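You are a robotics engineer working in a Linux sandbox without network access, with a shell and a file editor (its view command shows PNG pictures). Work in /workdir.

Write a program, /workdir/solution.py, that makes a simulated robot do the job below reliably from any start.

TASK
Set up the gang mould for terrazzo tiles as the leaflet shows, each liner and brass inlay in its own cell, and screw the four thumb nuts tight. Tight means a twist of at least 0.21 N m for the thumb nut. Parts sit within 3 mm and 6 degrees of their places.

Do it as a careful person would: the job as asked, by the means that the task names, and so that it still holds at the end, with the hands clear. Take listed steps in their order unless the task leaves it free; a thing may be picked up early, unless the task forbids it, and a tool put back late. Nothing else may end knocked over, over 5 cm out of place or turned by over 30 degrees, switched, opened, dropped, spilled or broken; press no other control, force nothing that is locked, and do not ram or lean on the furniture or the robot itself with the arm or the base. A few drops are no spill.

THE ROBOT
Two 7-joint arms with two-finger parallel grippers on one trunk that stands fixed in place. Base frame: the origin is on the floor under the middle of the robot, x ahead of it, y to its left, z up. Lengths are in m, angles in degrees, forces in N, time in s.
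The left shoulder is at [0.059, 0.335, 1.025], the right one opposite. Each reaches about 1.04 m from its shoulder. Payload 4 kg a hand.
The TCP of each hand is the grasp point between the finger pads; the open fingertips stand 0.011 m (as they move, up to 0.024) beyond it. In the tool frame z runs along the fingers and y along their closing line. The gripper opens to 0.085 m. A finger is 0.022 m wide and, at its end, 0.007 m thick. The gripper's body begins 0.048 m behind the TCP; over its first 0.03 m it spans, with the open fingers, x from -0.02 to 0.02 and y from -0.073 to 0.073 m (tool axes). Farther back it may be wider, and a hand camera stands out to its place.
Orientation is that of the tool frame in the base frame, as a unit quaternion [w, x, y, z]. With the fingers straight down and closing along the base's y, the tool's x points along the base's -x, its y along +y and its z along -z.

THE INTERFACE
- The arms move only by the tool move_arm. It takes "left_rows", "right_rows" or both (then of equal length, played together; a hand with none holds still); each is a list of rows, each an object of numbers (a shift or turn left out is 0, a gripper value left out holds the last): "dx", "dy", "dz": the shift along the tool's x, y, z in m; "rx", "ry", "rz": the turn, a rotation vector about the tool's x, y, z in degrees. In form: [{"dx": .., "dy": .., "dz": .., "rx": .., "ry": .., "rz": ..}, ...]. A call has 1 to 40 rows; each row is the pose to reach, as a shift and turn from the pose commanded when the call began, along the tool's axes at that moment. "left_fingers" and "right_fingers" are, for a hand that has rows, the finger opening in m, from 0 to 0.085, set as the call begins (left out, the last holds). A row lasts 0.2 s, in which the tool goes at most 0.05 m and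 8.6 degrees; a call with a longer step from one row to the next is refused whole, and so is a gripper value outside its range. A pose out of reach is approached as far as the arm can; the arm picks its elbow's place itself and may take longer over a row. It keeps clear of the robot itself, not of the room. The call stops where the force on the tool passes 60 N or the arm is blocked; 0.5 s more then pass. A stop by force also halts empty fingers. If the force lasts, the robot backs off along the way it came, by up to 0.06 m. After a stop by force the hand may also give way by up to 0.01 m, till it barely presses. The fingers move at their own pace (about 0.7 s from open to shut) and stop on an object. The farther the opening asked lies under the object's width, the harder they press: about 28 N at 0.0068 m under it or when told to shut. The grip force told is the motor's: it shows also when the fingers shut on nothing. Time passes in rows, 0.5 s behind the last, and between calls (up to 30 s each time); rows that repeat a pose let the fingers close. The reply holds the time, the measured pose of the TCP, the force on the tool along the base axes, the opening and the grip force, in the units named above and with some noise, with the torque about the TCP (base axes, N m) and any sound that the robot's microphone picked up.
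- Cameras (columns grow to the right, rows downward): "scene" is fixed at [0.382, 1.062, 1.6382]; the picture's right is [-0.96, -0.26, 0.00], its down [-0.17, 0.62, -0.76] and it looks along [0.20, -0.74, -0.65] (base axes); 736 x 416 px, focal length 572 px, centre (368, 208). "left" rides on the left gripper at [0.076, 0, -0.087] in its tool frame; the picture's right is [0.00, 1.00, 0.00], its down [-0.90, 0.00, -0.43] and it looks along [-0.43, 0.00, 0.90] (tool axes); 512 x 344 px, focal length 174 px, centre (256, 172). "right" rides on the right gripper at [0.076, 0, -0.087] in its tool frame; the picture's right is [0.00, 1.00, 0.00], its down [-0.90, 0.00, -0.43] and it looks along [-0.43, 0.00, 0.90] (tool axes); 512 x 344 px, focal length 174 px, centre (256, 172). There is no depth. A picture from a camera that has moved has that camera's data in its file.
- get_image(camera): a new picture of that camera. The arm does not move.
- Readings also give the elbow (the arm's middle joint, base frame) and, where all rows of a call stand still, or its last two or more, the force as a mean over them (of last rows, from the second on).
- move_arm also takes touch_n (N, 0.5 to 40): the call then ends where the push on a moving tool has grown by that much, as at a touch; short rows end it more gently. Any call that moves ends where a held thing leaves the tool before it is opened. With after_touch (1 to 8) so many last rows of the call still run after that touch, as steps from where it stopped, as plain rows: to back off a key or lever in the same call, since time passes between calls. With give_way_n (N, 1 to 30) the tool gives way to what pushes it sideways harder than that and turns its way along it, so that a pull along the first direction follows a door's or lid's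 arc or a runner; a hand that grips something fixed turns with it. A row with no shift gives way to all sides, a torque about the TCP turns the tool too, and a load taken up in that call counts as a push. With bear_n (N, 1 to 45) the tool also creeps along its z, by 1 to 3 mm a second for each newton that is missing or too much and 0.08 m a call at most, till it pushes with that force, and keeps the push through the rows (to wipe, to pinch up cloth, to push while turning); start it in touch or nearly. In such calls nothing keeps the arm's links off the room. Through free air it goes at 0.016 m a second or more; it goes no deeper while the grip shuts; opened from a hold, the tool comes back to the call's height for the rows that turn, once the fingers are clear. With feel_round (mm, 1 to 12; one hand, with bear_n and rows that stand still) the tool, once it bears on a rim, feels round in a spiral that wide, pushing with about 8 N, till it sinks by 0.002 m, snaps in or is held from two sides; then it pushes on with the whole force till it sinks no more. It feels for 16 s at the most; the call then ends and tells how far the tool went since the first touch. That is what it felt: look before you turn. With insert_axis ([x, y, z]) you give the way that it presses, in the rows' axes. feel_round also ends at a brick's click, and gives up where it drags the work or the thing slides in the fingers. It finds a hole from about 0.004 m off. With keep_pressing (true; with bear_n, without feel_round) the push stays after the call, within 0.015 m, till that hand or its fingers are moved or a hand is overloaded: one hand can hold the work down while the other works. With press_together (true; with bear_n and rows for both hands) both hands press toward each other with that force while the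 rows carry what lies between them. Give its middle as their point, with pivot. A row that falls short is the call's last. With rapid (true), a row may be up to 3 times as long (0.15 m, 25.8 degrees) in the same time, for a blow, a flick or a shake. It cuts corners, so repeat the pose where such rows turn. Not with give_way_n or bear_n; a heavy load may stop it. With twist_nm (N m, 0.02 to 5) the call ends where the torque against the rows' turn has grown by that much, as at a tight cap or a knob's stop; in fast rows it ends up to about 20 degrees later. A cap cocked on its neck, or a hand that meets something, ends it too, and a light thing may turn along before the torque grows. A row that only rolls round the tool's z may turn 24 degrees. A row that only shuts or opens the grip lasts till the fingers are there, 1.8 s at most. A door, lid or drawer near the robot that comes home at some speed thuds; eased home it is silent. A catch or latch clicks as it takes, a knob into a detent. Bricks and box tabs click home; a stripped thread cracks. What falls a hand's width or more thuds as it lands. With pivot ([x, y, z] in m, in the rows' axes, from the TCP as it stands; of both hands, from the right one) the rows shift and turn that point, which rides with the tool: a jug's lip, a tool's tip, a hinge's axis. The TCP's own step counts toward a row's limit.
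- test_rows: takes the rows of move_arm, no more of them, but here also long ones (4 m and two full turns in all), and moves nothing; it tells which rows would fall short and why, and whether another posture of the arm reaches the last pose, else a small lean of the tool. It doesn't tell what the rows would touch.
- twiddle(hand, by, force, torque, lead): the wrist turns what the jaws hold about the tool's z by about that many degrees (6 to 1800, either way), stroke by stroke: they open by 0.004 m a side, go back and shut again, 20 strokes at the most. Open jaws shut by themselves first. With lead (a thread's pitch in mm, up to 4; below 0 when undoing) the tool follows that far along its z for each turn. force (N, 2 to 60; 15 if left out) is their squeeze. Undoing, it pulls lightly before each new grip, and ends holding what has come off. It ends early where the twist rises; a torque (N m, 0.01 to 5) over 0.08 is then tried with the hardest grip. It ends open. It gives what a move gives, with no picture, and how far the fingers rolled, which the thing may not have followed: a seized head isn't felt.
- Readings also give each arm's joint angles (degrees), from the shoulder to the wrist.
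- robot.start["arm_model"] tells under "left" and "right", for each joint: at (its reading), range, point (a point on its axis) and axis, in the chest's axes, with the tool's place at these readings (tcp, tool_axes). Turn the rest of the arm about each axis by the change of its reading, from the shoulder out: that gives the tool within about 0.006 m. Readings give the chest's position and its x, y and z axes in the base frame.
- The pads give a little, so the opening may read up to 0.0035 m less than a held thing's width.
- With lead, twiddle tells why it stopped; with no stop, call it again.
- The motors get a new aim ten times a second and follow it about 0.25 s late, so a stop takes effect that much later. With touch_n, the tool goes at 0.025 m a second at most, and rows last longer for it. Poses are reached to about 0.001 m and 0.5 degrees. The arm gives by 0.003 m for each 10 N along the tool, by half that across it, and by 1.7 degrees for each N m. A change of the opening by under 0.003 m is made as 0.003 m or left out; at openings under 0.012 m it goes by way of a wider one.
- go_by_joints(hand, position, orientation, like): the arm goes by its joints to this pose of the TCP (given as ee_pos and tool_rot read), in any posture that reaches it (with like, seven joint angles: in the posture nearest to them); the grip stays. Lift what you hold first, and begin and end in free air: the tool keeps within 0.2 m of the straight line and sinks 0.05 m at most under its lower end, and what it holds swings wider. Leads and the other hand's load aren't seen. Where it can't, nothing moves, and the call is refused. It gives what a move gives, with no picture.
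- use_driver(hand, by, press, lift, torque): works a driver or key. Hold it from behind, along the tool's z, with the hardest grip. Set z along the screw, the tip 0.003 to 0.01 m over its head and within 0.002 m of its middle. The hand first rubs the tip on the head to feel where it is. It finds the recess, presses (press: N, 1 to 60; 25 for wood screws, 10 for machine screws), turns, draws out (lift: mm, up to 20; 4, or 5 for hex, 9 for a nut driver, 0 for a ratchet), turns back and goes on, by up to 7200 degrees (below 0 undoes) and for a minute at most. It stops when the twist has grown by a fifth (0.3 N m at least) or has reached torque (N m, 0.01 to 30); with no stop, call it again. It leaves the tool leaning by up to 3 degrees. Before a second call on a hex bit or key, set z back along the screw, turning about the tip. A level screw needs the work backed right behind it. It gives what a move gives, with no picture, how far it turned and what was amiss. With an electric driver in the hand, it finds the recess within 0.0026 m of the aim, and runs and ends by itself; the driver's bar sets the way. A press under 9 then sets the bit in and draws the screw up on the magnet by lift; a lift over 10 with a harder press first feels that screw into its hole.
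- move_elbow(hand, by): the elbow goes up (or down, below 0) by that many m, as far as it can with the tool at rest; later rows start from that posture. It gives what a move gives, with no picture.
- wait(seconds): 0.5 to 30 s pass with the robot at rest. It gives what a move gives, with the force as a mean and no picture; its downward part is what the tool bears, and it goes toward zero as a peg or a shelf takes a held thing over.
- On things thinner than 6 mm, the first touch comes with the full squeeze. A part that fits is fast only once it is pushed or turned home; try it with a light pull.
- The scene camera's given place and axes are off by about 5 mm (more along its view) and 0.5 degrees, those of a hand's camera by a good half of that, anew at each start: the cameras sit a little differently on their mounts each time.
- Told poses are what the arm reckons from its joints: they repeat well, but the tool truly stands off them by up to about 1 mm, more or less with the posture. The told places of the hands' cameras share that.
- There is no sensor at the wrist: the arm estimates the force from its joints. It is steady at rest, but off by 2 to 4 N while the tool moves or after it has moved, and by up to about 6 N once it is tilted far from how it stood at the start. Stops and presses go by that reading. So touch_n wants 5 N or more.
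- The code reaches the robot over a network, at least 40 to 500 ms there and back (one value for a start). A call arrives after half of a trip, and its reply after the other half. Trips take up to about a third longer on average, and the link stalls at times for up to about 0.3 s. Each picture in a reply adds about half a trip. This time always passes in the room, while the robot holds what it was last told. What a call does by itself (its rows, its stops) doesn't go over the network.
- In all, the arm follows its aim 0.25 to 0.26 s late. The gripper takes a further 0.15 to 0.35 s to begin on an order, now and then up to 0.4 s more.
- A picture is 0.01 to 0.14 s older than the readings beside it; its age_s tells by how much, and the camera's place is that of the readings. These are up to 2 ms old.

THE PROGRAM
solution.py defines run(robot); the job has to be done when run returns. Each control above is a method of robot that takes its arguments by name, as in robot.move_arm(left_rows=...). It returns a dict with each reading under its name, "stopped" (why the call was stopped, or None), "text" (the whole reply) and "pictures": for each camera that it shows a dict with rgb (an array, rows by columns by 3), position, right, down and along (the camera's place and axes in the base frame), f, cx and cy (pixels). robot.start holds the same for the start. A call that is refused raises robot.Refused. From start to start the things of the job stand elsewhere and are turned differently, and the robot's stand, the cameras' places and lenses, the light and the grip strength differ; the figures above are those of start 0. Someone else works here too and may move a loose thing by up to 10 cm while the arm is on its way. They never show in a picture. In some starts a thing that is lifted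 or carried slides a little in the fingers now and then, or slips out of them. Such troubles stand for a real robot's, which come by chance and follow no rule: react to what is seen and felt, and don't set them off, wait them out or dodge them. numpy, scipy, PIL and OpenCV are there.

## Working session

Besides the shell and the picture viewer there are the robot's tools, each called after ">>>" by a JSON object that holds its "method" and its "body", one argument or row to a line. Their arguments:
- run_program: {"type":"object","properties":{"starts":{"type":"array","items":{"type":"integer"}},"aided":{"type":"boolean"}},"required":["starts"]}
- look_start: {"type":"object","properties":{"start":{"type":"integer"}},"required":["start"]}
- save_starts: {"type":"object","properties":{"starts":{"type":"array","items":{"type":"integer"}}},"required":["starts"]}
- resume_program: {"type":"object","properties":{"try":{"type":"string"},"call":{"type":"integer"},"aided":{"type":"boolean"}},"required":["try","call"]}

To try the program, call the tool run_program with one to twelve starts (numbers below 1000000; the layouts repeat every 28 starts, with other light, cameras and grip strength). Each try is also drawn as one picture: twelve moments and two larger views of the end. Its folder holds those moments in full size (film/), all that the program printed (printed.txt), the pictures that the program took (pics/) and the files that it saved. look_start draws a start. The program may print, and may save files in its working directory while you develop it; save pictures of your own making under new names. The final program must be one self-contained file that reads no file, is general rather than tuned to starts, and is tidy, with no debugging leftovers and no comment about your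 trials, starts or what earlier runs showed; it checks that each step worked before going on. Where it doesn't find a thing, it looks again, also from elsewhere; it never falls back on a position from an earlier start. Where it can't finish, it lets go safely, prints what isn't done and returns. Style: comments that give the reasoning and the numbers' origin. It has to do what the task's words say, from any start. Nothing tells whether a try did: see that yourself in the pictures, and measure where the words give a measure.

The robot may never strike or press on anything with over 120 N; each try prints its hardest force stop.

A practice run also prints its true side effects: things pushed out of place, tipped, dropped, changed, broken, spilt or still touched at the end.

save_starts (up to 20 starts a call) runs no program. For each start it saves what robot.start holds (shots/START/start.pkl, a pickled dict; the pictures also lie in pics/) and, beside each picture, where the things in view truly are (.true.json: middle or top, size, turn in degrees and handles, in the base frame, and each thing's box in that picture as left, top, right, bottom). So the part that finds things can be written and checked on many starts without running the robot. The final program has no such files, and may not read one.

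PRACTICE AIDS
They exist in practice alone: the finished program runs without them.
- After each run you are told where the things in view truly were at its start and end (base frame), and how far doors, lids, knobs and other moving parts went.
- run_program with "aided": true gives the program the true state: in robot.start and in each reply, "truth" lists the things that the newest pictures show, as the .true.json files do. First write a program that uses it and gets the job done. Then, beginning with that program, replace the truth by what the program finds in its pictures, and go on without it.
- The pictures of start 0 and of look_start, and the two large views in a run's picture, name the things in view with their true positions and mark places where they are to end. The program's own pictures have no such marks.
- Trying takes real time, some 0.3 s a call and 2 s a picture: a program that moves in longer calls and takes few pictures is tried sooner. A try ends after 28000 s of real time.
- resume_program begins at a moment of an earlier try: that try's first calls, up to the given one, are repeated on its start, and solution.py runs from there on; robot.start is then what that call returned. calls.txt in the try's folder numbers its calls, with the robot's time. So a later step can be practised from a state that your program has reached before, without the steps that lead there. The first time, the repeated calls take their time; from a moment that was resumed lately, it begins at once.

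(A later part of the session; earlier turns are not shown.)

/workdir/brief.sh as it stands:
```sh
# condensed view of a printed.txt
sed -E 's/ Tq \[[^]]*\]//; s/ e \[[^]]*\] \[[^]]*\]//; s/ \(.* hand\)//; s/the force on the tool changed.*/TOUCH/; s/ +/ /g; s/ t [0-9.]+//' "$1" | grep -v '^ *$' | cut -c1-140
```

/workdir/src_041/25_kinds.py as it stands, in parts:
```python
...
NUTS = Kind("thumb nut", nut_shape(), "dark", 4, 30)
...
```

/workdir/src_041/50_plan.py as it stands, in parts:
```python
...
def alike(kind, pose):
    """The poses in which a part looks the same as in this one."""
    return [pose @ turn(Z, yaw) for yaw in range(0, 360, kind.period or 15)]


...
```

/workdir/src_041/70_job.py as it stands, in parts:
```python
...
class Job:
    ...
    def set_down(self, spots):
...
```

```bash
cd /workdir && sed -n 1,300p src/70_job.py
```

```text
# ---------------------------------------------------------------------------
# The job
# ---------------------------------------------------------------------------

SAFE = TABLE + 0.074   # nothing on the bench is as high: the mould with its nuts comes to 68 mm
# Lines along the bench from which to look: distance ahead and twist of the hand. Each further
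# one looks from another side, behind what hid a part before.
SCANS = [(0.67, 90), (0.61, 0), (0.69, 170)]
TWIST = 0.35           # N m: the 0.21 asked for, and what the reading can be off by while the hand turns


def note(*words):
    pass


def check(stopped):
    if stopped:
        raise Trouble(stopped)


def aloft(tool, load=(), level=SAFE):
    """A tool pose, raised till the hand and its load (points in its frame) clear everything."""
    points = np.r_[hand_points(0), hand_points(85), np.reshape(load, (-1, 3))]
    return raised(tool, max(level - apply(tool, points)[:, 2].min(), 0.0))


def parking_place(hand, twist):
    return tool_pose((0.5, 0.52 * SIGN[hand], 0.95), twist * SIGN[hand])


def viewpoints(hand, point):
    """Three tool poses that point at a place, with the camera a third of the way round it each time."""
    outward = unit((point - shoulder(hand)) * (1, 1, 0))
    for twist in np.arctan2(outward[1], outward[0]) / DEG + np.array([60, 180, 300]) * SIGN[hand]:
        for lean in range(0, 41, 5):   # no more than the reach demands
            tool = shift(*point) @ turn(np.cross(outward, Z), lean) @ tool_pose((0, 0, 0), twist)
            tool = aloft(tool @ shift(z=(SAFE - point[2]) / tool[2, 2]))
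            if posture(hand, tool)[0] < REACH:
                break
        yield within_reach(hand, tool)


class Hold:
    """A part in a hand. `grip` is the tool's pose in the part's frame."""

    # How far the part may be from where it is thought to be, about the pads: level along them,
    # across them and upward. Pictures tell its distance poorly, so what has happened to it matters.
    TAKEN = spread(2, 0.3, 0.15, 0.3, 0.15, 0.4)     # it still stands on a known level
    CARRIED = spread(0.4, 0.2, 2.5, 0.2, 0.7, 0.3)   # it may have slid down
    PUSHED = spread(1.3, 0.3, 1.5, 0.3, 2, 0.4)

    def __init__(self, arm, thing, grip, width):
        self.arm, self.thing, self.grip, self.width = arm, thing, grip, width
        self.origin = thing.pose
        self.doubt = self.TAKEN if upright(thing.pose) else self.PUSHED

    @property
    def load(self):
        return apply(inv(self.grip), self.thing.kind.corners)

    @property
    def lost(self):
        return self.arm.opening < self.width - 4 * MM   # the pads give by 3.5 mm at most

    def refit(self, view):
        """See how the part sits now: it can slide along the pads and turn about their closing line."""
        kind, pose, doubt = self.thing.kind, view.tool @ inv(self.grip), self.doubt
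        pads = view.tool @ shift(z=tip_ahead(self.width) - 5 * MM)
        pads = pads @ turn(Y, np.arctan2(pads[2, 0], pads[2, 2]) / DEG)
        axes, most = inv(pose) @ pads, 4 * doubt
        tilts = int(most[4] / DEG / 3)
        turned = [pads @ turn(Y, 3 * step) @ inv(axes) for step in range(-tilts, tilts + 1)]
        turned += [pose @ turn(Z, angle) for angle in range(5, 30, 5) if kind is NUTS]   # it can roll
        offsets = lattice(pads[:3, 0], pads[:3, 2], most[[0, 2]] / MM // 1.5 * 1.5)
        carried, finds = doubt is self.CARRIED, []
        offsets = offsets[offsets[:, 2] < MM] if carried else offsets
        for first in [pose] + sweep(kind, turned, offsets, [view], ())[:2]:
            start = pose @ turn(Z, yaw_of(inv(pose) @ first) * (kind is NUTS))
            # Nothing slides upward by itself, and a slide of under 1.5 mm is not told from none.
            for loose in (doubt, doubt * (1, 1, 0.1, 1, 1, 1)):
                fit = fit_shape(kind.shape, start, [view], loose, (), (2, 1.5), axes, first)
                step = to_step(inv(pads) @ fit.pose @ axes)
                if not carried or step[2] < -1.5 * MM:
                    break
            # By confirmed length: a pose that hides its doubtful edges must not gain by that.
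            finds.append((fit.support * fit.length * np.exp(-((step / doubt)[::2] ** 2).sum() / 15), fit))
        fit = best(finds)[1]
        note("held", *[s / max(fit.length, 1) for s, _ in finds], merit(kind, fit, [view], ()), inv(pads) @ fit.pose @ axes)
        if merit(kind, fit, [view], ()) < FOUND / 3:
            raise Trouble(f"the {kind.name} is not seen in the fingers")
        self.thing.pose, self.grip, self.doubt = fit.pose, inv(fit.pose) @ view.tool, self.CARRIED


class Job:
    def __init__(self, robot):
        self.robot, self.readings = robot, dict(robot.start)
        self.arms = {hand: Arm(robot, hand, self.readings) for hand in HANDS}
        self.bench, self.hold = Bench(), None

    # -- Getting about ------------------------------------------------------

    def travel(self, arm, goal, fingers=None):
        """Up, across and down to the goal; the way down ends at a touch."""
        load = self.hold.load if self.hold and self.hold.arm is arm else ()
        start, end = (within_reach(arm.hand, aloft(tool, load)) for tool in (arm.aim, goal))
        across = [aloft(pose, load, SAFE - 0.003) for pose in path(arm.hand, start, end)]
        if apart(arm.aim, start)[0] > 3 * MM:
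            check(arm.play(path(arm.hand, arm.aim, start, 0.02)))
        # The elbow drifts sideways over many moves, and the wrist's joints with it.
        drifted = np.abs(arm.joints - posture(arm.hand, arm.aim)[1]).max() > 25
        if not len(load) and (drifted or not passable(arm.hand, [start] + across)):
            arm.move(raised(start, 0.05))   # as far as it gets
            if not arm.swing(raised(end, 0.05)) and arm.swing(parking_place(arm.hand, 180)):
                arm.swing(raised(end, 0.05))
            across = path(arm.hand, arm.aim, end)
        check(arm.play(across + [end], fingers))
        if apart(end, goal)[0] > MM:
            check(arm.move(goal, pace=0.005, touch_n=12))

    def park(self, arm):
        """Out of the other arm's way and clear of the bench."""
        place = parking_place(arm.hand, 150)
        if apart(arm.aim, place)[0] > 0.02:
            try:
                self.travel(arm, place)
            except Trouble:
                arm.swing(place)

    def use(self, hand):
        self.park(self.arms[HANDS[hand == "left"]])
        return self.arms[hand]

    # -- Looking ------------------------------------------------------------

    def scan(self, hand, ahead, twist):
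        """One hand looks along its half of the bench, in pictures that overlap by half."""
        arm, views = self.use(hand), []
        for y in np.arange(0.6, -0.01, -0.12):
            tool = tool_pose((ahead, y * SIGN[hand], 0.873), twist * SIGN[hand])
            self.travel(arm, within_reach(hand, tool), OPEN)
            views.append(arm.look())
        if arm.lens.wood is None:
            arm.lens.learn_wood(views[1:])
            fit_mount(views)
        return views

    def look_round(self, point):
        """Pictures of a place from three sides."""
        arm, views = self.use(HANDS[int(point[1] < 0)]), []
        for tool in viewpoints(arm.hand, point):
            self.travel(arm, tool, OPEN)
            views.append(arm.look())
        return views

    def search(self, kind, points, views):
        """Look all round these points for missing parts, and then where the pictures suggest.

        A weak find waits till all those places have been seen.
        """
        bench, finds = self.bench, []
        for point in itertools.chain(points, bench.strays(kind, views)):
            finds.append(bench.examine(kind, point, self.look_round(point)))
            bench.accept(finds, 1.5 * CLEARLY, True)
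            if not bench.missing([kind]):
                break
        bench.accept(finds, CLEARLY, True)

    def make_sure(self, kinds, views=()):
        for thing in self.bench.loose(*kinds):
            if not thing.sure:
                self.bench.forget(thing)
                self.search(thing.kind, [thing.middle], views)

    def survey(self):
        """Check the known parts and look for all others, from new sides while any is missing."""
        bench, views = self.bench, []
        for ahead, twist in SCANS:
            views += [view for hand in HANDS for view in self.scan(hand, ahead, twist)]
            bench.find_all(views)
            if bench.missing([BASE]):
                continue
            self.make_sure(PARTS, views)
            for kind in dict.fromkeys(bench.missing(PARTS)):
                if bench.missing([kind]):
                    self.search(kind, [], views)
            if not bench.missing(PARTS):
                return
            note("missing", *[kind.name for kind in bench.missing(PARTS)])
        if bench.missing([BASE]):
            raise Trouble("the base is not to be found")

    # -- The base -----------------------------------------------------------

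    def slide_base(self):
        """Both hands take the two near studs and slide the base to where they reach all of it."""
        base = self.bench.base
        goal = working_place(base.pose, self.bench.room(base))
        note("slide", base.pose, goal)
        if max(apart(base.pose, goal) / np.array([4 * MM, 2])) < 1:
            return
        studs = np.array([(x, y, STUD_TOP - 16) for x, y in STUDS]) * MM
        near = studs[np.argsort(apply(base.pose, studs)[:, 0])[:2]]
        near = near[np.argsort(-apply(base.pose, near)[:, 1])]
        grips = {}
        for hand, stud in zip(HANDS, near):
            # Cameras and wrists outward, so that the hands have room side by side.
            twist = -90 * SIGN[hand] + wrap(yaw_of(base.pose) - 90, 180)
            options = [inv(base.pose) @ tool_pose(apply(base.pose, stud), twist, lean * Y)
                       @ shift(z=-tip_ahead(0.0)) for lean in range(0, -26, -5)]
            able = np.isfinite(strain(hand, base.pose @ options, 0.04) + strain(hand, goal @ options, 0.04))
            grips[hand] = options[able.argmax() if able.any() else -1]
        self.park(self.arms["left"])
        for hand in HANDS[::-1]:
            arm = self.arms[hand]
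            self.travel(arm, aloft(base.pose @ grips[hand]), 0.03)
            self.bench.refit_mould([arm.look()])
            check(arm.move(base.pose @ grips[hand], pace=0.005, touch_n=10))
        # The two cameras differ a little about the base's place; each hand stays where it is.
        grips = {hand: inv(base.pose) @ arm.aim for hand, arm in self.arms.items()}
        self.together(grips, [base.pose], 0.0)
        if min(arm.opening for arm in self.arms.values()) < 3 * MM:
            raise Trouble("a hand has missed its stud")
        step = to_step(inv(base.pose) @ goal)
        count = int(apart(base.pose, goal)[0] / 0.003 + apart(base.pose, goal)[1]) + 1
        self.together(grips, [base.pose @ from_step(step * min(i / count, 1)) for i in range(1, count + 3)])
        self.bench.move_mould(goal)
        self.together(grips, [goal], 0.03)
        for arm in self.arms.values():
            check(arm.move(within_reach(arm.hand, aloft(arm.aim)), pace=0.02))
        self.bench.refit_mould([self.arms["left"].look()])

    def together(self, grips, poses, fingers=None):
        """Move both hands with the base through its poses."""
        options = {hand + "_rows": arm.rows([pose @ grips[hand] for pose in poses])
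                   for hand, arm in self.arms.items()}
        if fingers is not None:
            options.update({hand + "_fingers": fingers for hand in HANDS})
        stopped = self.arms["left"].record(self.robot.move_arm(**options))
        for hand, arm in self.arms.items():
            arm.resync(None if stopped else poses[-1] @ grips[hand])
        check(stopped)

    # -- Picking and placing ------------------------------------------------

    def take(self, thing, carry, insist):
        """Grip a part as planned; False if a close look at it calls for a new plan first."""
        arm, kind = self.use(carry.hand), thing.kind

        def above():
            tool = thing.pose @ carry.grip
            way = way_in(tool)
            return within_reach(arm.hand, shift(*way / way[2] * (aloft(tool)[2, 3] - tool[2, 3])) @ tool)

        thing.pose, self.bench.begun, self.bench.searched = carry.origin, True, []
        self.travel(arm, above(), OPEN)
        if not self.bench.confirm(thing, arm.look()) and not (insist and thing.kind is kind and thing.sure):
            return False
        tool, thing.sure = thing.pose @ carry.grip, not askew(thing.pose)   # a failed grip may tip it
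        check(arm.move(above(), fingers=carry.width + 2 * carry.play))
        stopped = arm.move(shift(*way_in(tool) * 0.025) @ tool, tool, pace=0.005, touch_n=10)
        self.bench.misses.append(tool)   # till the part is seen in the fingers
        if arm.is_off(tool):   # the fingertips may just touch down
            raise Trouble(stopped or "the hand did not get to the " + kind.name)
        # Closing centres the part between the pads and squares it to them.
        miss = to_step(inv(tool) @ arm.pose) * (1, 0, 1, 0, 1, 0)
        arm.play([arm.aim], 0.0, free=False)
        state(arm, "gripped %.1f" % (carry.width * 1000))
        if not -0.004 < arm.opening - carry.width < 0.002:
            raise Trouble("the fingers did not close on the " + kind.name)
        self.hold = Hold(arm, thing, carry.grip @ from_step(miss), carry.width)
        self.hold.refit(arm.look())
        self.bench.misses.pop()
        check(arm.move(shift(*way_in(tool) * 0.012) @ arm.aim, pace=0.004))
        return True

    def line_up(self, targets, height):
        """Bring the held part above the best of the targets, and see how it sits in the fingers.

        Returns the target, the fingers' play there and the last picture.
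        """
        hold, arm = self.hold, self.hold.arm
        for _ in range(3):
            landing = plan_landing(hold.thing.kind, arm.hand, aloft(arm.aim, hold.load), hold.grip, hold.width,
                                   targets, height, self.bench.room(hold.thing))
            if not landing:
                raise Trouble(f"the {hold.thing.kind.name} can't be set in as it is held")
            goal = raised(landing[0], height) @ hold.grip
            if apart(arm.aim, goal)[0] > 0.02:
                self.travel(arm, goal)
            else:
                check(arm.move(raised(goal, 0.005), goal, pace=0.005, touch_n=12))
            view = arm.look()
            if hold.lost:
                raise Trouble(f"the {hold.thing.kind.name} has slipped out")
            hold.refit(view)
            if max(apart(goal, raised(landing[0], height) @ hold.grip) / np.array([3 * MM, 2])) < 1:
                break
        return (*landing, view)
```

```bash
cd /workdir && sed -n 301,560p src/70_job.py; cat src/80_run.py
```

```text
    def release(self, play):
        arm, width, self.hold = self.hold.arm, self.hold.width, None
        arm.play([arm.aim], width + 2 * min(play, 0.004), free=False)
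        free = shift(*way_in(arm.aim) * 0.028) @ arm.aim
        check(arm.move(free, within_reach(arm.hand, aloft(free)), pace=0.015))

    def set_down(self, spots):
        hold, arm = self.hold, self.hold.arm
        spot, play, _ = self.line_up(spots, 0.025)
        tool = spot @ hold.grip
        if not arm.press(raised(tool, 0.025), raised(tool, 0.006), pace=0.004, force=8):
            arm.press(raised(tool, -0.003), pace=0.001, force=6)
        if hold.lost or arm.pose[2, 3] > tool[2, 3] + 0.008:
            raise Trouble(f"the {hold.thing.kind.name} did not get down to its spot")
        state(arm, "set down %.1f" % ((arm.pose[2, 3] - tool[2, 3]) * 1000))
        hold.thing.pose, hold.thing.sure = spot, abs(wrap(tilt_of(spot), 90)) < 1   # else it will tip
        self.release(play)

    def fetch(self, seat):
        """Take the best-placed part for a seat, by way of a free spot where one grip won't do."""
        bench = self.bench
        for turn_number in range(12):
            self.make_sure([seat.kind])
            targets = alike(seat.kind, raised(bench.place_of(seat), seat.rest))
            plans = [(*plan_carry(thing, targets, seat.entry + 0.005, bench.room(thing), bench.base.pose), thing)
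                     for thing in bench.loose(seat.kind)]
            carry, direct, _, thing = min(plans, key=lambda plan: plan[2] - 30 * bench.urgency(plan[3]),
                                          default=[None] * 4)
            if not carry:   # it may lie other than it seems, or another part of this step is in the way
                for thing in bench.loose(seat.kind):
                    thing.sure = False
                step = next(step for step in bench.steps if seat in step)
                step.append(step.pop(step.index(seat)))
                break
            note("plan", seat.name, carry.hand, direct, carry.cost, twist_and_lean(carry.grip)[1][1], carry.width * 1000, carry.play * 1000, tilt_of(carry.origin), tilt_of(carry.target))
            if self.take(thing, carry, turn_number % 3 == 2):
                if direct:
                    return
                self.set_down([carry.target])
        raise Trouble("no way was found to bring the " + seat.name)

    def insert(self, seat, tool):
        """Lower the held part into its seat; True if it went all the way."""
        arm = self.hold.arm

        def depth():
            return arm.pose[2, 3] - tool[2, 3]

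        if not arm.press(raised(tool, max(seat.entry - 0.009, -0.002)), pace=0.001, force=6):
            arm.press(raised(tool, -0.003), pace=0.002, force=7)
        state(arm, "down %.1f" % (depth() * 1000))
        for push in (8, 8, 15):   # a rim may hold it up, then the shoulder below a stud's thread
            if depth() > 3 * MM and not self.hold.lost:
                arm.play([arm.aim] * 3, bear_n=push, feel_round=3, insert_axis=(-arm.aim[2, :3]).tolist())
                state(arm, "felt %.1f %s" % (depth() * 1000, (arm.pose[:2, 3] - tool[:2, 3]).round(4) * 1000))
        # Halfway to the lowest ledge that may hold it up: its own guide, or a liner beside it.
        home = (seat.rest + min(seat.entry, LINER * MM)) / 2
        return depth() < home and np.linalg.norm(arm.pose[:2, 3] - tool[:2, 3]) < 6 * MM

    def start_nut(self, seat, tool):
        """Set the held nut on its stud and turn it in by a tooth; True if a light pull finds it fast."""
        arm, grip = self.hold.arm, self.hold.grip
        arm.press(raised(tool, seat.entry - 0.003), pace=0.001, force=6)
        tool = raised(tool, arm.pose[2, 3] - tool[2, 3])
        poses = [tool @ inv(grip) @ turn(Z, -angle) @ grip for angle in np.linspace(0, NUTS.period, 5)]
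        # The arm is soft: aiming 4 mm lower presses with about 5 N.
        check(arm.play([raised(pose, -0.004) for pose in poses] + poses[-1:], free=False))
        arm.press(raised(poses[-1], 0.006), pace=0.001, force=6)
        fast = arm.pose[2, 3] < tool[2, 3] + 0.0025
        state(arm, "nut %.1f %s" % ((tool @ inv(grip))[2, 3] * 1000 - 787, fast))
        check(arm.play(poses[-1:], free=False))
        return fast

    def bring_home(self, seat):
        """Put the held part in its seat, with a new look before each attempt; gives the fingers' play."""
        bench, hold, arm = self.bench, self.hold, self.hold.arm
        height = max(seat.entry + 0.008, 0.022)
        # A nut finds its stud from 1.3 mm off and can't feel round, so it is tried beside the aim too.
        asides = [(0, 0)] * 2 + list(polygon(1.5 * MM, 4)) * (seat.kind is NUTS)
        for aside in asides:
            place = raised(bench.place_of(seat), seat.rest)
            target, play, view = self.line_up(alike(seat.kind, place), height - seat.rest)
            bench.refit_mould([view])
            if seat.on:   # a liner has a little play, mostly in turning about its pin
                offset = bench.seated(seat.on, [view], spread(0.5, 0.2, 0.1, 0.03, 0.03, 0.5))[1]
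                seat.on.thing.pose = levelled(seat.on.thing.pose @ offset)
            pose = bench.place_of(seat) @ inv(place) @ target
            tool, lower = shift(*aside) @ pose @ hold.grip, self.start_nut if seat.kind is NUTS else self.insert
            if not arm.press(raised(tool, seat.entry + 0.006), raised(tool, seat.entry + 0.004), pace=0.003, force=8):
                if lower(seat, tool) and not hold.lost:
                    hold.thing.pose = raised(pose, seat.rest * (seat.kind is NUTS))
                    return play
            self.draw_out(tool[2, 3] + height)
        raise Trouble(f"the {seat.name} does not go in")

    def draw_out(self, level):
        """Lift the held part till the TCP is at this level. A part that sticks is let go of."""
        hold, arm = self.hold, self.hold.arm
        hold.doubt, low = Hold.PUSHED, -np.inf
        arm.play([raised(arm.aim, 0.004)] * 2, free=False)   # takes the push off
        while arm.pose[2, 3] > low + 2 * MM and not hold.lost:
            low = arm.pose[2, 3]
            # Lifting the mould by one edge takes some 12 N.
            if low > level or not arm.press(raised(arm.aim, level - low), pace=0.002, force=10):
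                return check(arm.play([arm.aim] * 2))
        hold.thing.pose = arm.pose @ inv(hold.grip)
        self.release(0.003)
        raise Trouble(f"the {hold.thing.kind.name} has stayed behind")

    def check_seat(self, seat, arm):
        """See that a part has stayed where the hand left it; where one picture leaves doubt, look round it."""
        bench, thing, play = self.bench, seat.thing, spread(1, 1, 1, 1, 1, 2)
        for close in (True, False):
            views = [arm.look()] if close else self.look_round(thing.middle)
            bench.refit_mould(views)
            if bench.seated(seat, views, play)[0] > (CLEARLY if close else FOUND):
                return
        bench.forget(thing)
        raise Trouble(f"the {seat.name} is not seen in its place")

    def fill(self, seat):
        self.fetch(seat)
        arm, play = self.hold.arm, self.bring_home(seat)
        seat.thing = self.hold.thing
        self.release(play)
        if seat.kind is not NUTS:   # a nut has been tried with a pull
            self.check_seat(seat, arm)

    # -- The nuts -----------------------------------------------------------

    def tighten(self, seat, stops):
        """Turn a nut, with strokes of the whole hand about its stud, till so many have met the torque."""
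        bench, width = self.bench, 30 * MM
        plan = plan_strokes(bench.place_of(seat), bench.room(seat.thing))
        if not plan:
            raise Trouble(f"no hand can turn {seat.name}")
        arm, grip, stroke = self.use(plan[0]), *plan[1:]
        note("strokes", arm.hand, stroke, *twist_and_lean(grip)[1], twist_and_lean(bench.place_of(seat) @ grip)[0])
        self.travel(arm, within_reach(arm.hand, aloft(bench.place_of(seat) @ grip)), width + 0.012)
        bench.refit_mould([arm.look()])
        place = bench.place_of(seat)

        def arc(first, last, sink):
            count = int(abs(last - first) / 7.5) + 1
            return [raised(place @ turn(Z, -first - share * (last - first)) @ grip, sink * (0.5 - share))
                    for share in np.arange(1, count + 1) / count]

        def centred():
            """The arm yields to the nut along the closing line, which tells where the stud is."""
            closing = arm.aim[:3, 1]
            return shift(*closing * (closing @ (arm.pose[:3, 3] - arm.aim[:3, 3]))) @ place

        check(arm.move(aloft(place @ grip), raised(place @ grip, 0.5 * MM), pace=0.004, touch_n=10))
        for number in range(max(int(THREAD - seat.turned), 0) // stroke + 12):
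            arm.play([arm.aim], 0.0, free=False)
            if not -0.004 < arm.opening - width < 0.002:
                break
            place = centred()
            stopped = arm.play(arc(0, stroke, MM), free=False, twist_nm=TWIST)
            angle, place = -wrap(yaw_of(inv(place) @ arm.aim @ inv(grip))), centred()
            seat.turned += angle
            state(arm, "stroke %d %.0f" % (number, seat.turned))
            arm.play([arm.aim], width + 0.012, free=False)
            # A twist that rises before the nut can be down comes from something else. The count of
            # degrees may be short, so a nut that hardly turns at all is believed sooner.
            stops -= "torque" in (stopped or "") and seat.turned > (0.8 if angle < 25 else 0.96) * THREAD
            if not stops:
                break
            check(arm.play(arc(angle, 0, -MM)))
        if stops:
            if not seat.tight:   # it may never have caught its thread
                bench.forget(seat.thing)
            raise Trouble(f"{seat.name} does not get tight")
        seat.tight, seat.thing.pose = True, bench.place_of(seat)
        check(arm.move(within_reach(arm.hand, aloft(arm.aim)), pace=0.015))

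    # -- The whole ----------------------------------------------------------

    def put_away(self):
        """Set what is held on a free spot, or else back where it came from."""
        hold, arm, bench = self.hold, self.hold.arm, self.bench
        self.draw_out(within_reach(arm.hand, aloft(arm.aim, hold.load))[2, 3])
        try:
            self.set_down(free_spots(hold.thing.kind, bench.room(hold.thing), bench.base.pose) + [hold.origin])
        except Trouble:
            if self.hold and not hold.lost:
                tool = hold.origin @ hold.grip
                self.travel(arm, within_reach(arm.hand, aloft(tool, hold.load)))
                arm.press(raised(tool, -0.01), pace=0.003, force=7)
                hold.thing.pose = arm.pose @ inv(hold.grip)

    def free_hands(self):
        """Set aside what is held, and lift both hands clear."""
        try:
            if self.hold and not self.hold.lost:
                self.put_away()
        except Trouble as trouble:
            print("While setting a part aside:", trouble)
        if self.hold:   # it has fallen, or will now
            self.hold.thing.pose = self.hold.arm.pose @ inv(self.hold.grip)
            self.bench.forget(self.hold.thing, self.hold.origin)
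        self.hold = None
        for arm in self.arms.values():
            if apart(arm.aim, aloft(arm.aim))[0] > 3 * MM:
                arm.play([arm.aim], arm.opening + 0.008, free=False)
                arm.move(within_reach(arm.hand, aloft(arm.aim)), pace=0.01)

    def persist(self, action, *arguments):
        """Do a step; after any trouble, look at the whole bench again and begin the step anew."""
        for attempt in range(6):
            try:
                if attempt:
                    self.free_hands()
                    self.survey()
                return action(*arguments)
            except (Trouble, self.robot.Refused) as trouble:
                last = trouble
                print(f"{self.readings['time_s']:.0f} s:", trouble)
        raise Trouble(last)

    def begin(self):
        for hand, arm in self.arms.items():
            arm.swing(parking_place(hand, 90))
        self.survey()

    def advance(self, step):
        """Do the next open seat of a step, if there is one."""
        seat = next((seat for seat in step if not seat.done), None)
        if seat and not seat.thing and not self.bench.adopt(seat):
            self.fill(seat)
        if seat and seat.kind is NUTS:
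            self.tighten(seat, 3)

    def work(self):
        if not self.bench.things:
            self.persist(self.begin)
            self.persist(self.slide_base)
            dump(self, "base")
        for step in self.bench.steps:
            while not all(seat.done for seat in step):
                self.persist(self.advance, step)
                dump(self, sum(seat.done for seat in self.bench.seats))
        for seat in self.bench.steps[-1][:-1]:   # the later nuts have drawn the straps down further
            self.persist(self.tighten, seat, 1)

    def finish(self):
        """Let go of everything and take the hands back to where they began."""
        try:
            self.free_hands()
            for arm in self.arms.values():
                self.park(arm)
            for arm in self.arms.values():
                arm.swing(arm.home)
        except (Trouble, self.robot.Refused) as trouble:
            print("While clearing the hands:", trouble)


def run(robot):
    job = Job(robot)
    try:
        job.work()
    except Trouble as trouble:
        print("Giving up:", trouble)
    finally:
        job.finish()
    undone = [seat.name for seat in job.bench.seats if not seat.done]
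    print("Not done: " + "; ".join(undone) if undone else "The mould is set up and its four nuts are tight.")
```

```bash
cd /workdir && cat src/50_plan.py
```

```text
# ---------------------------------------------------------------------------
# Planning: which hand takes a part, how, and whether it has to set it down on the way
# ---------------------------------------------------------------------------

@functools.cache
def hand_points(opening):
    """Points on the hand at an opening in whole mm, closest on the fingers."""
    points = np.concatenate([cover(solid, solid.radius / 6, False) for solid in hand_at(opening).solids])
    return points[points[:, 2] > -0.26]


def form_grips(name, width, y, low, high, floors):
    faces = {"round": 12, "square": 2, "hexagon": 3}[name]
    return [(0, y, face * 180 / faces, width, low, high, floors) for face in range(faces)]


def grips_of(kind, fallen):
    """Pairs of faces to grip: place, closing direction, width, foot, top, fingertip heights (mm)."""
    if kind is SIDES:
        return [(x, 0, 90, BAR[1], 0, SIDE, (5, 12)) for x in (0, -15, 15, -28, 28) + (-42, 42) * fallen]
    if kind is STRAPS:
        return [(x, 0, 90, BAR[1], 0, STRAP, (-1.5, 1)) for x in (0, -12, 12) + (-42, -28, 28, 42) * fallen]
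    if kind is DIVIDERS:
        return [(0, 0, 90, 7.8, 0, 41, (20, 30)), (0, 0, 0, 34, 27, 41, (29.5,))]
    if kind is NUTS:   # each pad on two teeth
        return [(0, 0, angle, 30, HUB, NUT, (3.5,)) for angle in range(15, 180, 30)]
    if kind in INLAYS.values():
        return form_grips(kind.name.split()[0], kind.size[0] / MM, 0, 0, INLAY, (4, 10))
    # A liner. Fingers hardly fit between two of them, so there it is held by its boss.
    # One that has fallen among the pins may offer no more than a corner.
    grips = [(0, y, 0, 48.3, 0, LINER, (1.3, 3.5)) for y in (12, 0, -12) + (-30, -22, 22, 30) * fallen]
    grips += [(x, 0, 90, 68.3, 0, LINER, (1.3, 3.5)) for x in (0, -11, 11) + (-22, -17, 17, 22) * fallen]
    if kind.colour in FORMS:
        grips += form_grips(FORMS[kind.colour], BOSSES[kind.colour], BOSS_Y, LINER, BOSS, (LINER + 0.4,))
    return grips


def pivots_of(kind):
    """The pairs of faces about which a part can be turned over; the last figure is half their length."""
    if kind is DIVIDERS:   # high on its ends, so that the fingertips clear the bench when it stands
        return [(0, 0, 0, 78.8, 10, 27, 3.9)]
    if kind is NUTS:
        return [(0, 0, 75, 30, HUB, NUT, 5)]
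    if kind in INLAYS.values():   # a hexagon on its side is taken by two corners
        return [(0, 0, 90, kind.size[1] / MM, 0, INLAY, 15 if kind.period == 90 else 5)]
    if kind in LINERS.values():
        return [(0, 0, 0, 48.3, 0, LINER, 34), (0, 0, 90, 68.3, 0, LINER, 24)]
    return []


def heights_of(kind):
    """Where a part on its side is taken by its top and foot: place, height, side, half length and depth."""
    height = kind.size[2] / MM
    if kind in (SIDES, STRAPS):
        return [(x, 0, height, side, np.inf, BAR[1] / 2) for x in (0, -15, 15, -28, 28) for side in (0, 180)]
    if kind is DIVIDERS:
        return [(x, 0, 27 if x else height, side, 11, 3.9) for x in (0, -28, 28) for side in (0, 180)]
    return [(0, BOSS_Y * (kind in LINERS.values()), height, side, 12, 12) for side in range(0, 360, 90)]


class Grasps:
    """All ways to hold a kind of part: tool poses in its frame, widths and costs.

    The hand may lean about its closing line, which keeps the pads flat on the part
    and draws the wrist back toward the shoulder; most of the mould is out of reach
    of an upright hand. A lean above zero puts the camera on the upper side. Leaning
    one way to take a toppled part and the other way to leave it gives it a quarter turn.
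    """

    POINTS = np.array(list(itertools.product(np.arange(-10.5, 11), np.arange(0.5, PAD[1]))))   # of a pad

    def __init__(self, kind, fallen):
        self.kind, self.found = kind, []
        for x, y, closing, width, foot, top, floors in grips_of(kind, fallen):
            frame = flat(x * MM, y * MM, (foot + top) / 2 * MM, closing)
            # A leaning part is placed too poorly for the low boss to be a safe hold.
            extra = (x / 22) ** 2 + (abs(y) > 12) + 4 * (fallen and foot == LINER)
            for lean, floor in itertools.product(range(-30, 51, 5), floors):
                self.add(frame, width, (np.inf, (top - foot) / 2), lean, floor - (foot + top) / 2, 0, extra)
        for x, y, height, side, *face in heights_of(kind) * fallen:
            frame = flat(x * MM, y * MM, height / 2 * MM, side) @ turn(X, 90) @ turn(Z, 90)
            for lean in range(-20, 31, 10):
                self.add(frame, height, face, lean, max(face[1] - 13, 1 - face[1]), 0, (x / 22) ** 2)
        for pivot, quarter in itertools.product(pivots_of(kind) * fallen, range(4)):
            x, y, closing, width, foot, top, half = pivot
            frame = flat(x * MM, y * MM, (foot + top) / 2 * MM, closing) @ turn(X, 90 * quarter)
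            face = np.roll([half, (top - foot) / 2], quarter)
            ground = apply(inv(frame), kind.corners)[:, 2].min() / MM
            floors = {max(ground + 1, face[1] - depth) for depth in (6, 11, 18)}
            for lean, floor, aside in itertools.product(range(-40, 66, 5), floors, (0, -3, 3)):
                self.add(frame, width, face, lean, floor, aside, 0.2 * abs(aside))
        self.tools, self.widths, self.costs, self.corners = map(np.array, zip(*self.found))

    def add(self, frame, width, face, lean, floor, aside, extra):
        """A grasp on two faces of this half length and height, which lie across the frame's x."""
        sin, cos = np.sin(lean * DEG), np.cos(lean * DEG)
        tip = floor + PAD[0] / 2 * abs(sin)
        along, up = self.POINTS @ (-cos, sin), tip + self.POINTS @ (sin, cos)
        along = along[np.abs(up) < face[1]]
        # The patch in which pad and part touch is centred on the faces.
        offset = aside - along.sum() / max(len(along), 1)
        area = (np.abs(along + offset) < face[0]).sum()
        if area < 30:
            return
        ahead, cost = tip_ahead(width * MM), (lean / (25 if lean > 0 else 14)) ** 2 + 100 / area + extra
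        local = shift(offset * MM, 0, tip * MM) @ turn(Y, lean) @ DOWN @ shift(z=-ahead)
        # For a quick check: the corners of the fingertips and of the camera, which meet things first.
        corners = np.r_[prism(rectangle(PAD[0], width + 7), ahead / MM, ahead / MM)[::2], [(106, 0, -76)]] * MM
        for flip in (-90, 90):
            tool = frame @ turn(Z, flip) @ local
            points = apply(tool, hand_points(round(width + 4)))
            if min(solid.gap(points).min() for solid in self.kind.shape.solids) > 0.5 * MM:
                self.found.append((tool, width * MM, cost, apply(tool, corners)))


grasps_of = functools.cache(Grasps)


def strain(hand, tools, rise, spare=4):
    """The cost of tool poses for an arm that must also get `rise` above them; inf if it can't.

    A plan keeps some mm and degrees to spare, for what a closer look will change.
    """
    stretch, joints = posture(hand, tools)
    stretch = np.maximum(stretch, posture(hand, raised(tools, rise))[0])
    bend, roll, pitch, spin = np.moveaxis(np.abs(joints[..., 3:]), -1, 0)
    able = (stretch < REACH - spare * MM) & (tools[..., 2, 2] < -0.4)
    able &= np.max([bend - 140, roll - 114, 14 - pitch, pitch - 114, spin - 164], 0) < -spare
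    cost = (np.maximum(stretch - 0.70, 0) / 0.03) ** 2 + (np.maximum(spin - 120, 0) / 50) ** 2
    return np.where(able, cost + (np.maximum(35 - pitch, 0) / 20) ** 2, np.inf)


def way_in(tool):
    """The direction from which the hand comes to a part: from above, in the plane of its pads."""
    return unit(Z - tool[:3, 1] * tool[2, 1])


def crowding(room, tool, width, slack=0.0):
    """The cost of the fingers' nearness to other things, and the play that suits them best."""
    if room.gaps(apply(tool, hand_points(round(width / MM)))).min() + slack < 0.6 * MM:
        return np.inf, 0.0
    choice = 0.0, 0.0
    for play in (6 * MM, 4 * MM, 2.5 * MM, 1.6 * MM):   # on each side of the part
        if play <= choice[0]:
            break
        points = apply(tool, hand_points(round(min(width + 2 * play, OPEN) / MM)))
        points = points[points[:, 2] < TABLE + 0.15]
        # Heights are better known than places, so the check starts a little way up.
        track = points + np.array([3, 9, 16, 25, 36, 50])[:, None, None] * MM * way_in(tool)
        choice = max(choice, (min(play, room.gaps(track).min() + slack), play))
    if choice[0] < 0.9 * MM:
        return np.inf, 0.0
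    # A grip that has failed is tried again only where nothing else will do; either finger may be first.
    failures = sum(max(apart(tool @ turn(Z, flip), miss) / np.array([0.01, 20])) < 1
                   for miss in room.misses for flip in (0, 180))
    return (1.8 * MM / choice[0]) ** 2 + 8 * failures, choice[1]


class Site:
    """Poses of a part, with the cost of each grasp there (hand by pose by grasp).

    The full check for collisions is slow, so it is made only for entries that look best.
    """

    def __init__(self, grasps, poses, room, rise=0.03, slack=0.0):
        self.grasps, self.poses, self.room, self.slack = grasps, np.array(poses), room, slack
        self.costs, self.plays = np.full((2, len(poses), len(grasps.tools)), np.inf), {}
        for i, pose in enumerate(self.poses):
            tools = pose @ grasps.tools
            some = np.flatnonzero(tools[:, 2, 2] < 0)
            some = some[room.gaps(apply(pose, grasps.corners[some])).min(1) > -slack] if len(some) else some
            for hand in (0, 1) if len(some) else ():
                self.costs[hand, i, some] = strain(HANDS[hand], tools[some], rise)

    def settled(self, pose, grasp):
        """True if this entry's cost is final already; it is made so otherwise."""
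        if (pose, grasp) in self.plays:
            return True
        tool, width = self.tool(pose, grasp), self.grasps.widths[grasp]
        cost, self.plays[pose, grasp] = crowding(self.room, tool, width, self.slack)
        self.costs[:, pose, grasp] += cost
        return False

    def tool(self, pose, grasp):
        return self.poses[pose] @ self.grasps.tools[grasp]


class Carry:
    """One planned pick and place; a pose that isn't given is the best one for the grasp."""

    def __init__(self, hand, grasp, source, goal, start=None, end=None):
        start, end = (site.costs[hand, :, grasp].argmin() if pose is None else pose
                      for site, pose in ((source, start), (goal, end)))
        self.hand, self.grip, self.width = HANDS[hand], source.grasps.tools[grasp], source.grasps.widths[grasp]
        self.origin, self.target = source.poses[start], goal.poses[end]
        self.sound = source.settled(start, grasp) and goal.settled(end, grasp)
        self.play = source.plays[start, grasp]
        self.cost = source.costs[hand, start, grasp] + goal.costs[hand, end, grasp] + source.grasps.costs[grasp]
        if self.sound:
            ends = [raised(tool, 0.05) for tool in (source.tool(start, grasp), goal.tool(end, grasp))]
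            if not passable(self.hand, path(self.hand, *ends)):
                goal.costs[hand, end, grasp], self.sound = np.inf, False


def cheapest(costs):
    return np.unravel_index(costs.argmin(), costs.shape)


def plan_direct(source, goal):
    for _ in range(4000):
        total = source.costs.min(1) + goal.costs.min(1, initial=np.inf) + source.grasps.costs
        if not np.isfinite(total.min()):
            break
        carry = Carry(*cheapest(total), source, goal)
        if carry.sound:
            return carry
    return None


def plan_relay(source, spots, goal):
    """The first leg of the best way by one of the spots, and the cost of both legs."""
    for _ in range(1000):
        first, second = (spots.costs + (site.costs.min(1, initial=np.inf) + site.grasps.costs)[:, None]
                         for site in (source, goal))
        total = first.min((0, 2)) + second.min((0, 2))
        if not np.isfinite(total).any():
            break
        spot = total.argmin()
        there = Carry(*cheapest(first[:, spot]), source, spots, end=spot)
        on = Carry(*cheapest(second[:, spot]), spots, goal, start=spot)
        if there.sound and on.sound:
            return there, total[spot]
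    return None, np.inf


def free_spots(kind, room, base):
    """Poses at which a part would stand flat and clear: on the bench, a board, the rack or the base."""
    long = kind.size[0] > 0.1
    outline = rectangle(*kind.size[:2]) if long else polygon(np.hypot(*kind.size[:2]) / 2, 4, first=45) * 1.1
    shares = np.linspace(-1, 1, 40 if long else 9)
    patch = np.array([(*(outline.max(0) * (u, v)), 0) for u in shares for v in (-1, -0.5, 0, 0.5, 1)])
    grid = np.array(list(itertools.product(np.arange(-0.36, 0.37, 0.02), np.arange(-0.18, 0.13, 0.01))))
    spots, levels = [], (BOARD, TABLE, base[2, 3] + PLATE * MM, LEVELS[2])
    for level, yaw in itertools.product(levels, (0, 90) if long else (0,)):
        places = apply(levelled(base), np.c_[grid, np.zeros(len(grid))]) * (1, 1, 0) + level * Z
        points = places[:, None] + apply(turn(Z, yaw_of(base) + yaw), patch)
        gaps = room.gaps(points)
        borne = (gaps < 0.5 * MM).reshape(len(grid), len(shares), -1).all(2)
        # A bar need only be borne somewhere toward each end.
        firm = borne[:, :15].any(1) & borne[:, -15:].any(1) if long else borne.all(1)
        firm &= (gaps.min(1) > -0.5 * MM) & (points[..., 0].min(1) > FRONT + 0.02)
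        finds = []
        for i in np.flatnonzero(firm):
            space = room.gaps(points[i] + np.array([[3 * Z], [12 * Z]]) * MM).min(1).sum()
            finds += [(space + 0.01 * borne[i].mean(), places[i])] * bool(space > 10 * MM)
        for _, place in sorted(finds, key=lambda find: -round(find[0], 4)):
            if all(np.linalg.norm(place - spot[:3, 3]) > 0.05 for spot in spots):
                spots.append(flat(*place, yaw_of(base) + yaw))
    spots.sort(key=lambda spot: np.linalg.norm(spot[:2, 3] - base[:2, 3] + (0.05, 0)))
    return [spot @ turn(Z, yaw) for spot in spots[:16] for yaw in range(0, 360, 180 if long else 30)]


def alike(kind, pose):
    """The poses in which a part looks the same as in this one."""
    return [pose @ turn(Z, yaw) for yaw in range(0, 360, kind.period or 15)]


def with_first_turn(kind, costs, axis):
    """A nut is turned in by a tooth before the hand lets go, and its targets lie a tooth apart."""
    return np.maximum(costs, np.roll(costs, 1, axis)) if kind is NUTS else costs


def plan_rescue(thing, seat, spots, room, slack):
    """The next carry that stands a fallen part up on a free spot, or else gets it nearer to that."""
    kind, grasps = thing.kind, grasps_of(thing.kind, True)

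    def lying(attitudes):
        return Site(grasps, [rested(kind, spot @ attitude @ shift(*-kind.middle), spot[2, 3])
                             for spot in spots[:120] for attitude in attitudes], room)

    # The part has to be taken from the spot again, if possible straight to the seat.
    again = Site(seat.grasps, spots, room).costs + seat.grasps.costs
    onward = (again + np.minimum(seat.costs.min(1), 10)[:, None]).min((0, 2))[:, None]
    source, goal = Site(grasps, alike(kind, thing.pose), room, slack=slack), Site(grasps, spots, room)
    goal.costs += onward
    carry = plan_direct(source, goal)
    if not carry and kind in (SIDES, STRAPS):
        # No hand spans a bar's length. It is left on an edge, past the balance, to sink upright.
        roll = 33 if kind is SIDES else 60
        tipped = lying([turn(X, -roll), turn(X, roll)])
        tipped.costs += onward.repeat(2, 0)
        return plan_direct(source, tipped) or plan_direct(source, lying([turn(X, -90), turn(X, 90)]))
    if not carry:
        spin = {DIVIDERS: 90, NUTS: 15}.get(kind, 0)
        carry = plan_relay(source, lying([turn(Y, 90) @ turn(Z, spin + flip) for flip in (0, 180)]), goal)[0]
    # Where it lies too closely hemmed in to be turned at all, it is taken out upside down as it is.
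    return carry or plan_direct(source, lying([turn(X, 180)] * (kind is not DIVIDERS)))


def plan_carry(thing, targets, rise, room, base):
    """The next carry for a part, whether it ends at a target, and the cost of the whole way."""
    extra = 2.0   # what setting a part down and taking it anew is worth
    grasps, spots = grasps_of(thing.kind, False), functools.cache(lambda: free_spots(thing.kind, room, base))
    source, goal = Site(grasps, [thing.pose], room), Site(grasps, targets, room, rise)
    goal.costs = with_first_turn(thing.kind, goal.costs, 1)

    def rescued(slack=0.0):
        carry = plan_rescue(thing, goal, spots(), room, slack)
        return carry and (carry, False, carry.cost + 5 * extra)

    def as_it_stands():
        direct = plan_direct(source, goal)
        cost = direct.cost if direct else np.inf
        if cost > extra + 3:
            relay, both = plan_relay(source, Site(grasps, spots(), room), goal)
            if both + extra < cost:
                return relay, False, both + extra
        return direct and (direct, True, cost)

    # A part that leans is taken more exactly once it has been set on a level place.
    first, second = (rescued, as_it_stands) if askew(thing.pose) else (as_it_stands, rescued)
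    # The hand's model is a little too large, so in the end a tighter fit is left to the touch.
    return first() or second() or rescued(1.5 * MM) or (None, False, np.inf)


def plan_landing(kind, hand, start, grip, width, targets, rise, room):
    """The best target for a part that is in the hand already, and the fingers' play there."""
    tools = np.array(targets) @ grip
    costs, finds = with_first_turn(kind, strain(hand, tools, rise, 0), 0), []
    for i in np.argsort(costs)[:np.isfinite(costs).sum()]:
        cost, play = crowding(room, tools[i], width)
        if passable(hand, path(hand, start, raised(tools[i], 0.05)), 0):   # a tight place is left to the touch
            finds.append((-min(cost, 50) - costs[i] - apart(start, tools[i])[1] / 90, targets[i], max(play, 0.0016)))
    return best(finds)[1:] if finds else None


def plan_strokes(place, room):
    """How to turn a nut: hand, tool pose (in the nut's frame) as a stroke begins, and its angle.

    A stroke takes in whole teeth. The far nuts need a lean toward the shoulder, which turns
    away with the stroke, so their strokes are shorter.
    """
    step, strokes = 10, (120, 90, 60, 30)
    site = Site(grasps_of(NUTS, False), [place @ turn(Z, -angle) for angle in range(0, 360, step)], room)
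    for _ in range(300):
        worst = np.maximum.accumulate([np.roll(site.costs, -i, 1) for i in range(strokes[0] // step + 1)])
        total = np.array([worst[angle // step] + 300 / angle for angle in strokes]) + 3 * site.grasps.costs
        stroke, hand, first, grasp = cheapest(total)
        if not np.isfinite(total.min()):
            break
        poses = (first + np.arange(strokes[stroke] // step + 1)) % len(site.poses)
        if all([site.settled(pose, grasp) for pose in poses]):
            if passable(HANDS[hand], [site.tool(pose, grasp) for pose in poses]):
                return HANDS[hand], inv(place) @ site.tool(first, grasp), strokes[stroke]
            site.costs[hand, first, grasp] = np.inf
    return None
```

```bash
cd /workdir && cat tr.sh; for r in 041_start125 041_start137; do echo == $r; grep -n '^!! [0-9]' runs/$r/trace.txt | cut -c1-200; done; n=$(grep -n "can't be set in" runs/041_start125/trace.txt | head -1 | cut -d: -f1); sed -n "$((n-14)),$((n+12))p" runs/041_start125/trace.txt | cut -c1-200; echo; n=$(grep -n "can't be set in" runs/041_start137/trace.txt | head -1 | cut -d: -f1); sed -n "$((n-14)),$((n+12))p" runs/041_start137/trace.txt | cut -c1-200
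```

```text
# tr.sh RUN FROM TO : condensed trace between two call numbers
bash brief.sh runs/$1/trace.txt | awk -v a=$2 -v b=$3 '/look/{n=$3+0} n>=a&&n<=b' | grep -v 'found\|^stroke\|traces' | sed -E 's/ F \[[^]]*\]//; s/: it sank and bears.*/ SANK/; s/ cpu.*//' | awk '/look/{printf "%s", $3 " "; next}{print}' | cut -c1-140
== 041_start125
326:!! 1008 s: stopped in row 4 (right hand): the held thing left the tool; the commanded pose is now the measured one
475:!! 1988 s: the thumb nut can't be set in as it is held
== 041_start137
416:!! 1525 s: stopped in row 6 (right hand): the held thing left the tool; the commanded pose is now the measured one
444:!! 1606 s: the thumb nut can't be set in as it is held
  held 0.57 0.57 0.57 0.56 [ 0.49 -0.01  0.32 -0.    0.41 -0.  ]
  [look r 804 ]
  held 0.59 0.59 0.47 0.55 [ 0.1   0.01 -0.02 -0.01 -0.21  0.04]
set down 1.7 r [571.8 -62.7 779.3] e [ 0.1 -0.8  0. ] [-0.    0.22  0.01] F [ 0.5  1.6 -0.4] Tq [-0.1, 0.04, 0.13] w 30.0 25.8 t 1955.1  10 (right hand): the force on the tool changed by as mu 
  plan thumb nut 4 right False 5.4 40.0 30.0 6.0 90.0 0.0
!! REFUSED go_by_joints it found no way there; nothing moved
  [look r 814 ]
  confirm thumb nut 0.54 [-0.66 -2.48 -3.47 -5.36  1.43 -0.  ]
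  plan thumb nut 4 right False 5.4 40.0 30.0 6.0 90.0 0.0
  [look r 816 ]
  confirm thumb nut 0.49 [ 0.01  0.02  0.16 -0.55  0.15  0.  ]
gripped 30.0 r [556.7 -31.9 773.4] e [ 0.1 -0.1  0.1] [-0.07 -0.    0.02] F [0.  0.2 2.6] Tq [0.24, 0.03, 0.0] w 30.5 26.1 t 1986.3  
  [look r 820 ]
  held 0.34 0.51 0.38 0.48 [  1.06  -0.32   1.73 -25.06  -0.1    0.04]
!! 1988 s: the thumb nut can't be set in as it is held
  [look r 827 ]
  held 0.74 0.74 0.72 0.71 [ 0.13 -0.26 -0.66  0.    0.41 -0.22]
set down -2.5 r [615.3 123.  774.3] e [-0.2 -0.1  0.5] [ 0.27 -0.03  0.03] F [ 2.1  0.3 -1. ] Tq [-0.09, 0.19, 0.3] w 30.5 25.9 t 2009.7  
  [look l 836 ]
  [look l 838 ]
  [look l 840 ]
  [look l 842 ]
  [look l 844 ]
  [look l 846 ]
  [look r 849 ]
  [look r 851 ]
  [look r 853 ]

  found thumb nut [539.8 -271.1 743.3] yaw 12.3 tilt 21.7
  [look r 725 ]
  [look r 729 ]
  [look r 731 ]
  examined thumb nut 0.5 0.16 [532.7 -271.1 759.4] yaw 19.4 tilt 157.1
  found thumb nut [532.7 -271.1 758.0] yaw 19.4 tilt 157.1
  plan thumb nut 4 right False 5.94 155.0 30.0 6.0 157.14 90.0
  [look r 735 ]
  confirm thumb nut 0.6 [-0.52  0.26 -0.19 -0.18 -0.04  0.44]
gripped 30.0 r [ 533.2 -267.4  772.4] e [-0.2  0.2 -0.3] [ 0.06  0.11 -0.04] F [0.3 1.1 2.1] Tq [-0.18, 0.35, 0.13] w 29.9 37.2 t 1596.7  
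  [look r 739 ]
  held 0.41 0.44 0.44 0.44 [ 0.41  0.06  1.99  0.01 -0.2   0.  ]
  [look r 744 ]
  held 0.42 0.58 0.52 0.46 [ -0.09  -0.25   0.14 -19.99   0.    -0.08]
!! 1606 s: the thumb nut can't be set in as it is held
  [look l 754 ]
  [look l 756 ]
  [look l 758 ]
  [look l 760 ]
  [look l 762 ]
  [look l 764 ]
  [look r 767 ]
  [look r 769 ]
  [look r 771 ]
  [look r 773 ]
  [look r 775 ]
  [look r 777 ]
```

```bash
cd /workdir && cat ed.py && python3 - <<'E'
import re
p='src/70_job.py'; s=open(p).read()
a="for angle in range(5, 30, 5) if kind is NUTS]   # it can roll"
assert s.count(a)==1
s=s.replace(a,"for angle in (-10, -5, 5, 10, 15) if kind is NUTS]   # it can roll")
a="self.set_down([carry.target])"
assert s.count(a)==1
s=s.replace(a,"self.set_down(alike(seat.kind, carry.target) if seat.kind is NUTS else [carry.target])")
open(p,'w').write(s)
E
bash mk.sh dev/full.py && cat dev/full.py
```

```text
import glob
def _f(a):
    F=[f for f in glob.glob('/workdir/src/*.py') if a in open(f).read()]
    assert len(F)==1 and open(F[0]).read().count(a)==1,(F,a); return F[0],open(F[0]).read()
def sub(*w):
    a,b=w[-2:]; f,s=_f(a); open(f,'w').write(s.replace(a,b))
def between(*w):
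    a,b,new=w[-3:]; f,s=_f(a); i=s.index(a); j=s.index(b,i+1) if b else len(s); open(f,'w').write(s[:i]+new+s[j:])
def run(robot):
    job=devjob(robot)
    try: job.work()
    except Trouble as e: print('GIVE UP',e)
    except Exception:
        import traceback; traceback.print_exc(file=sys.stdout)
    job.finish()
    summary(job)
```

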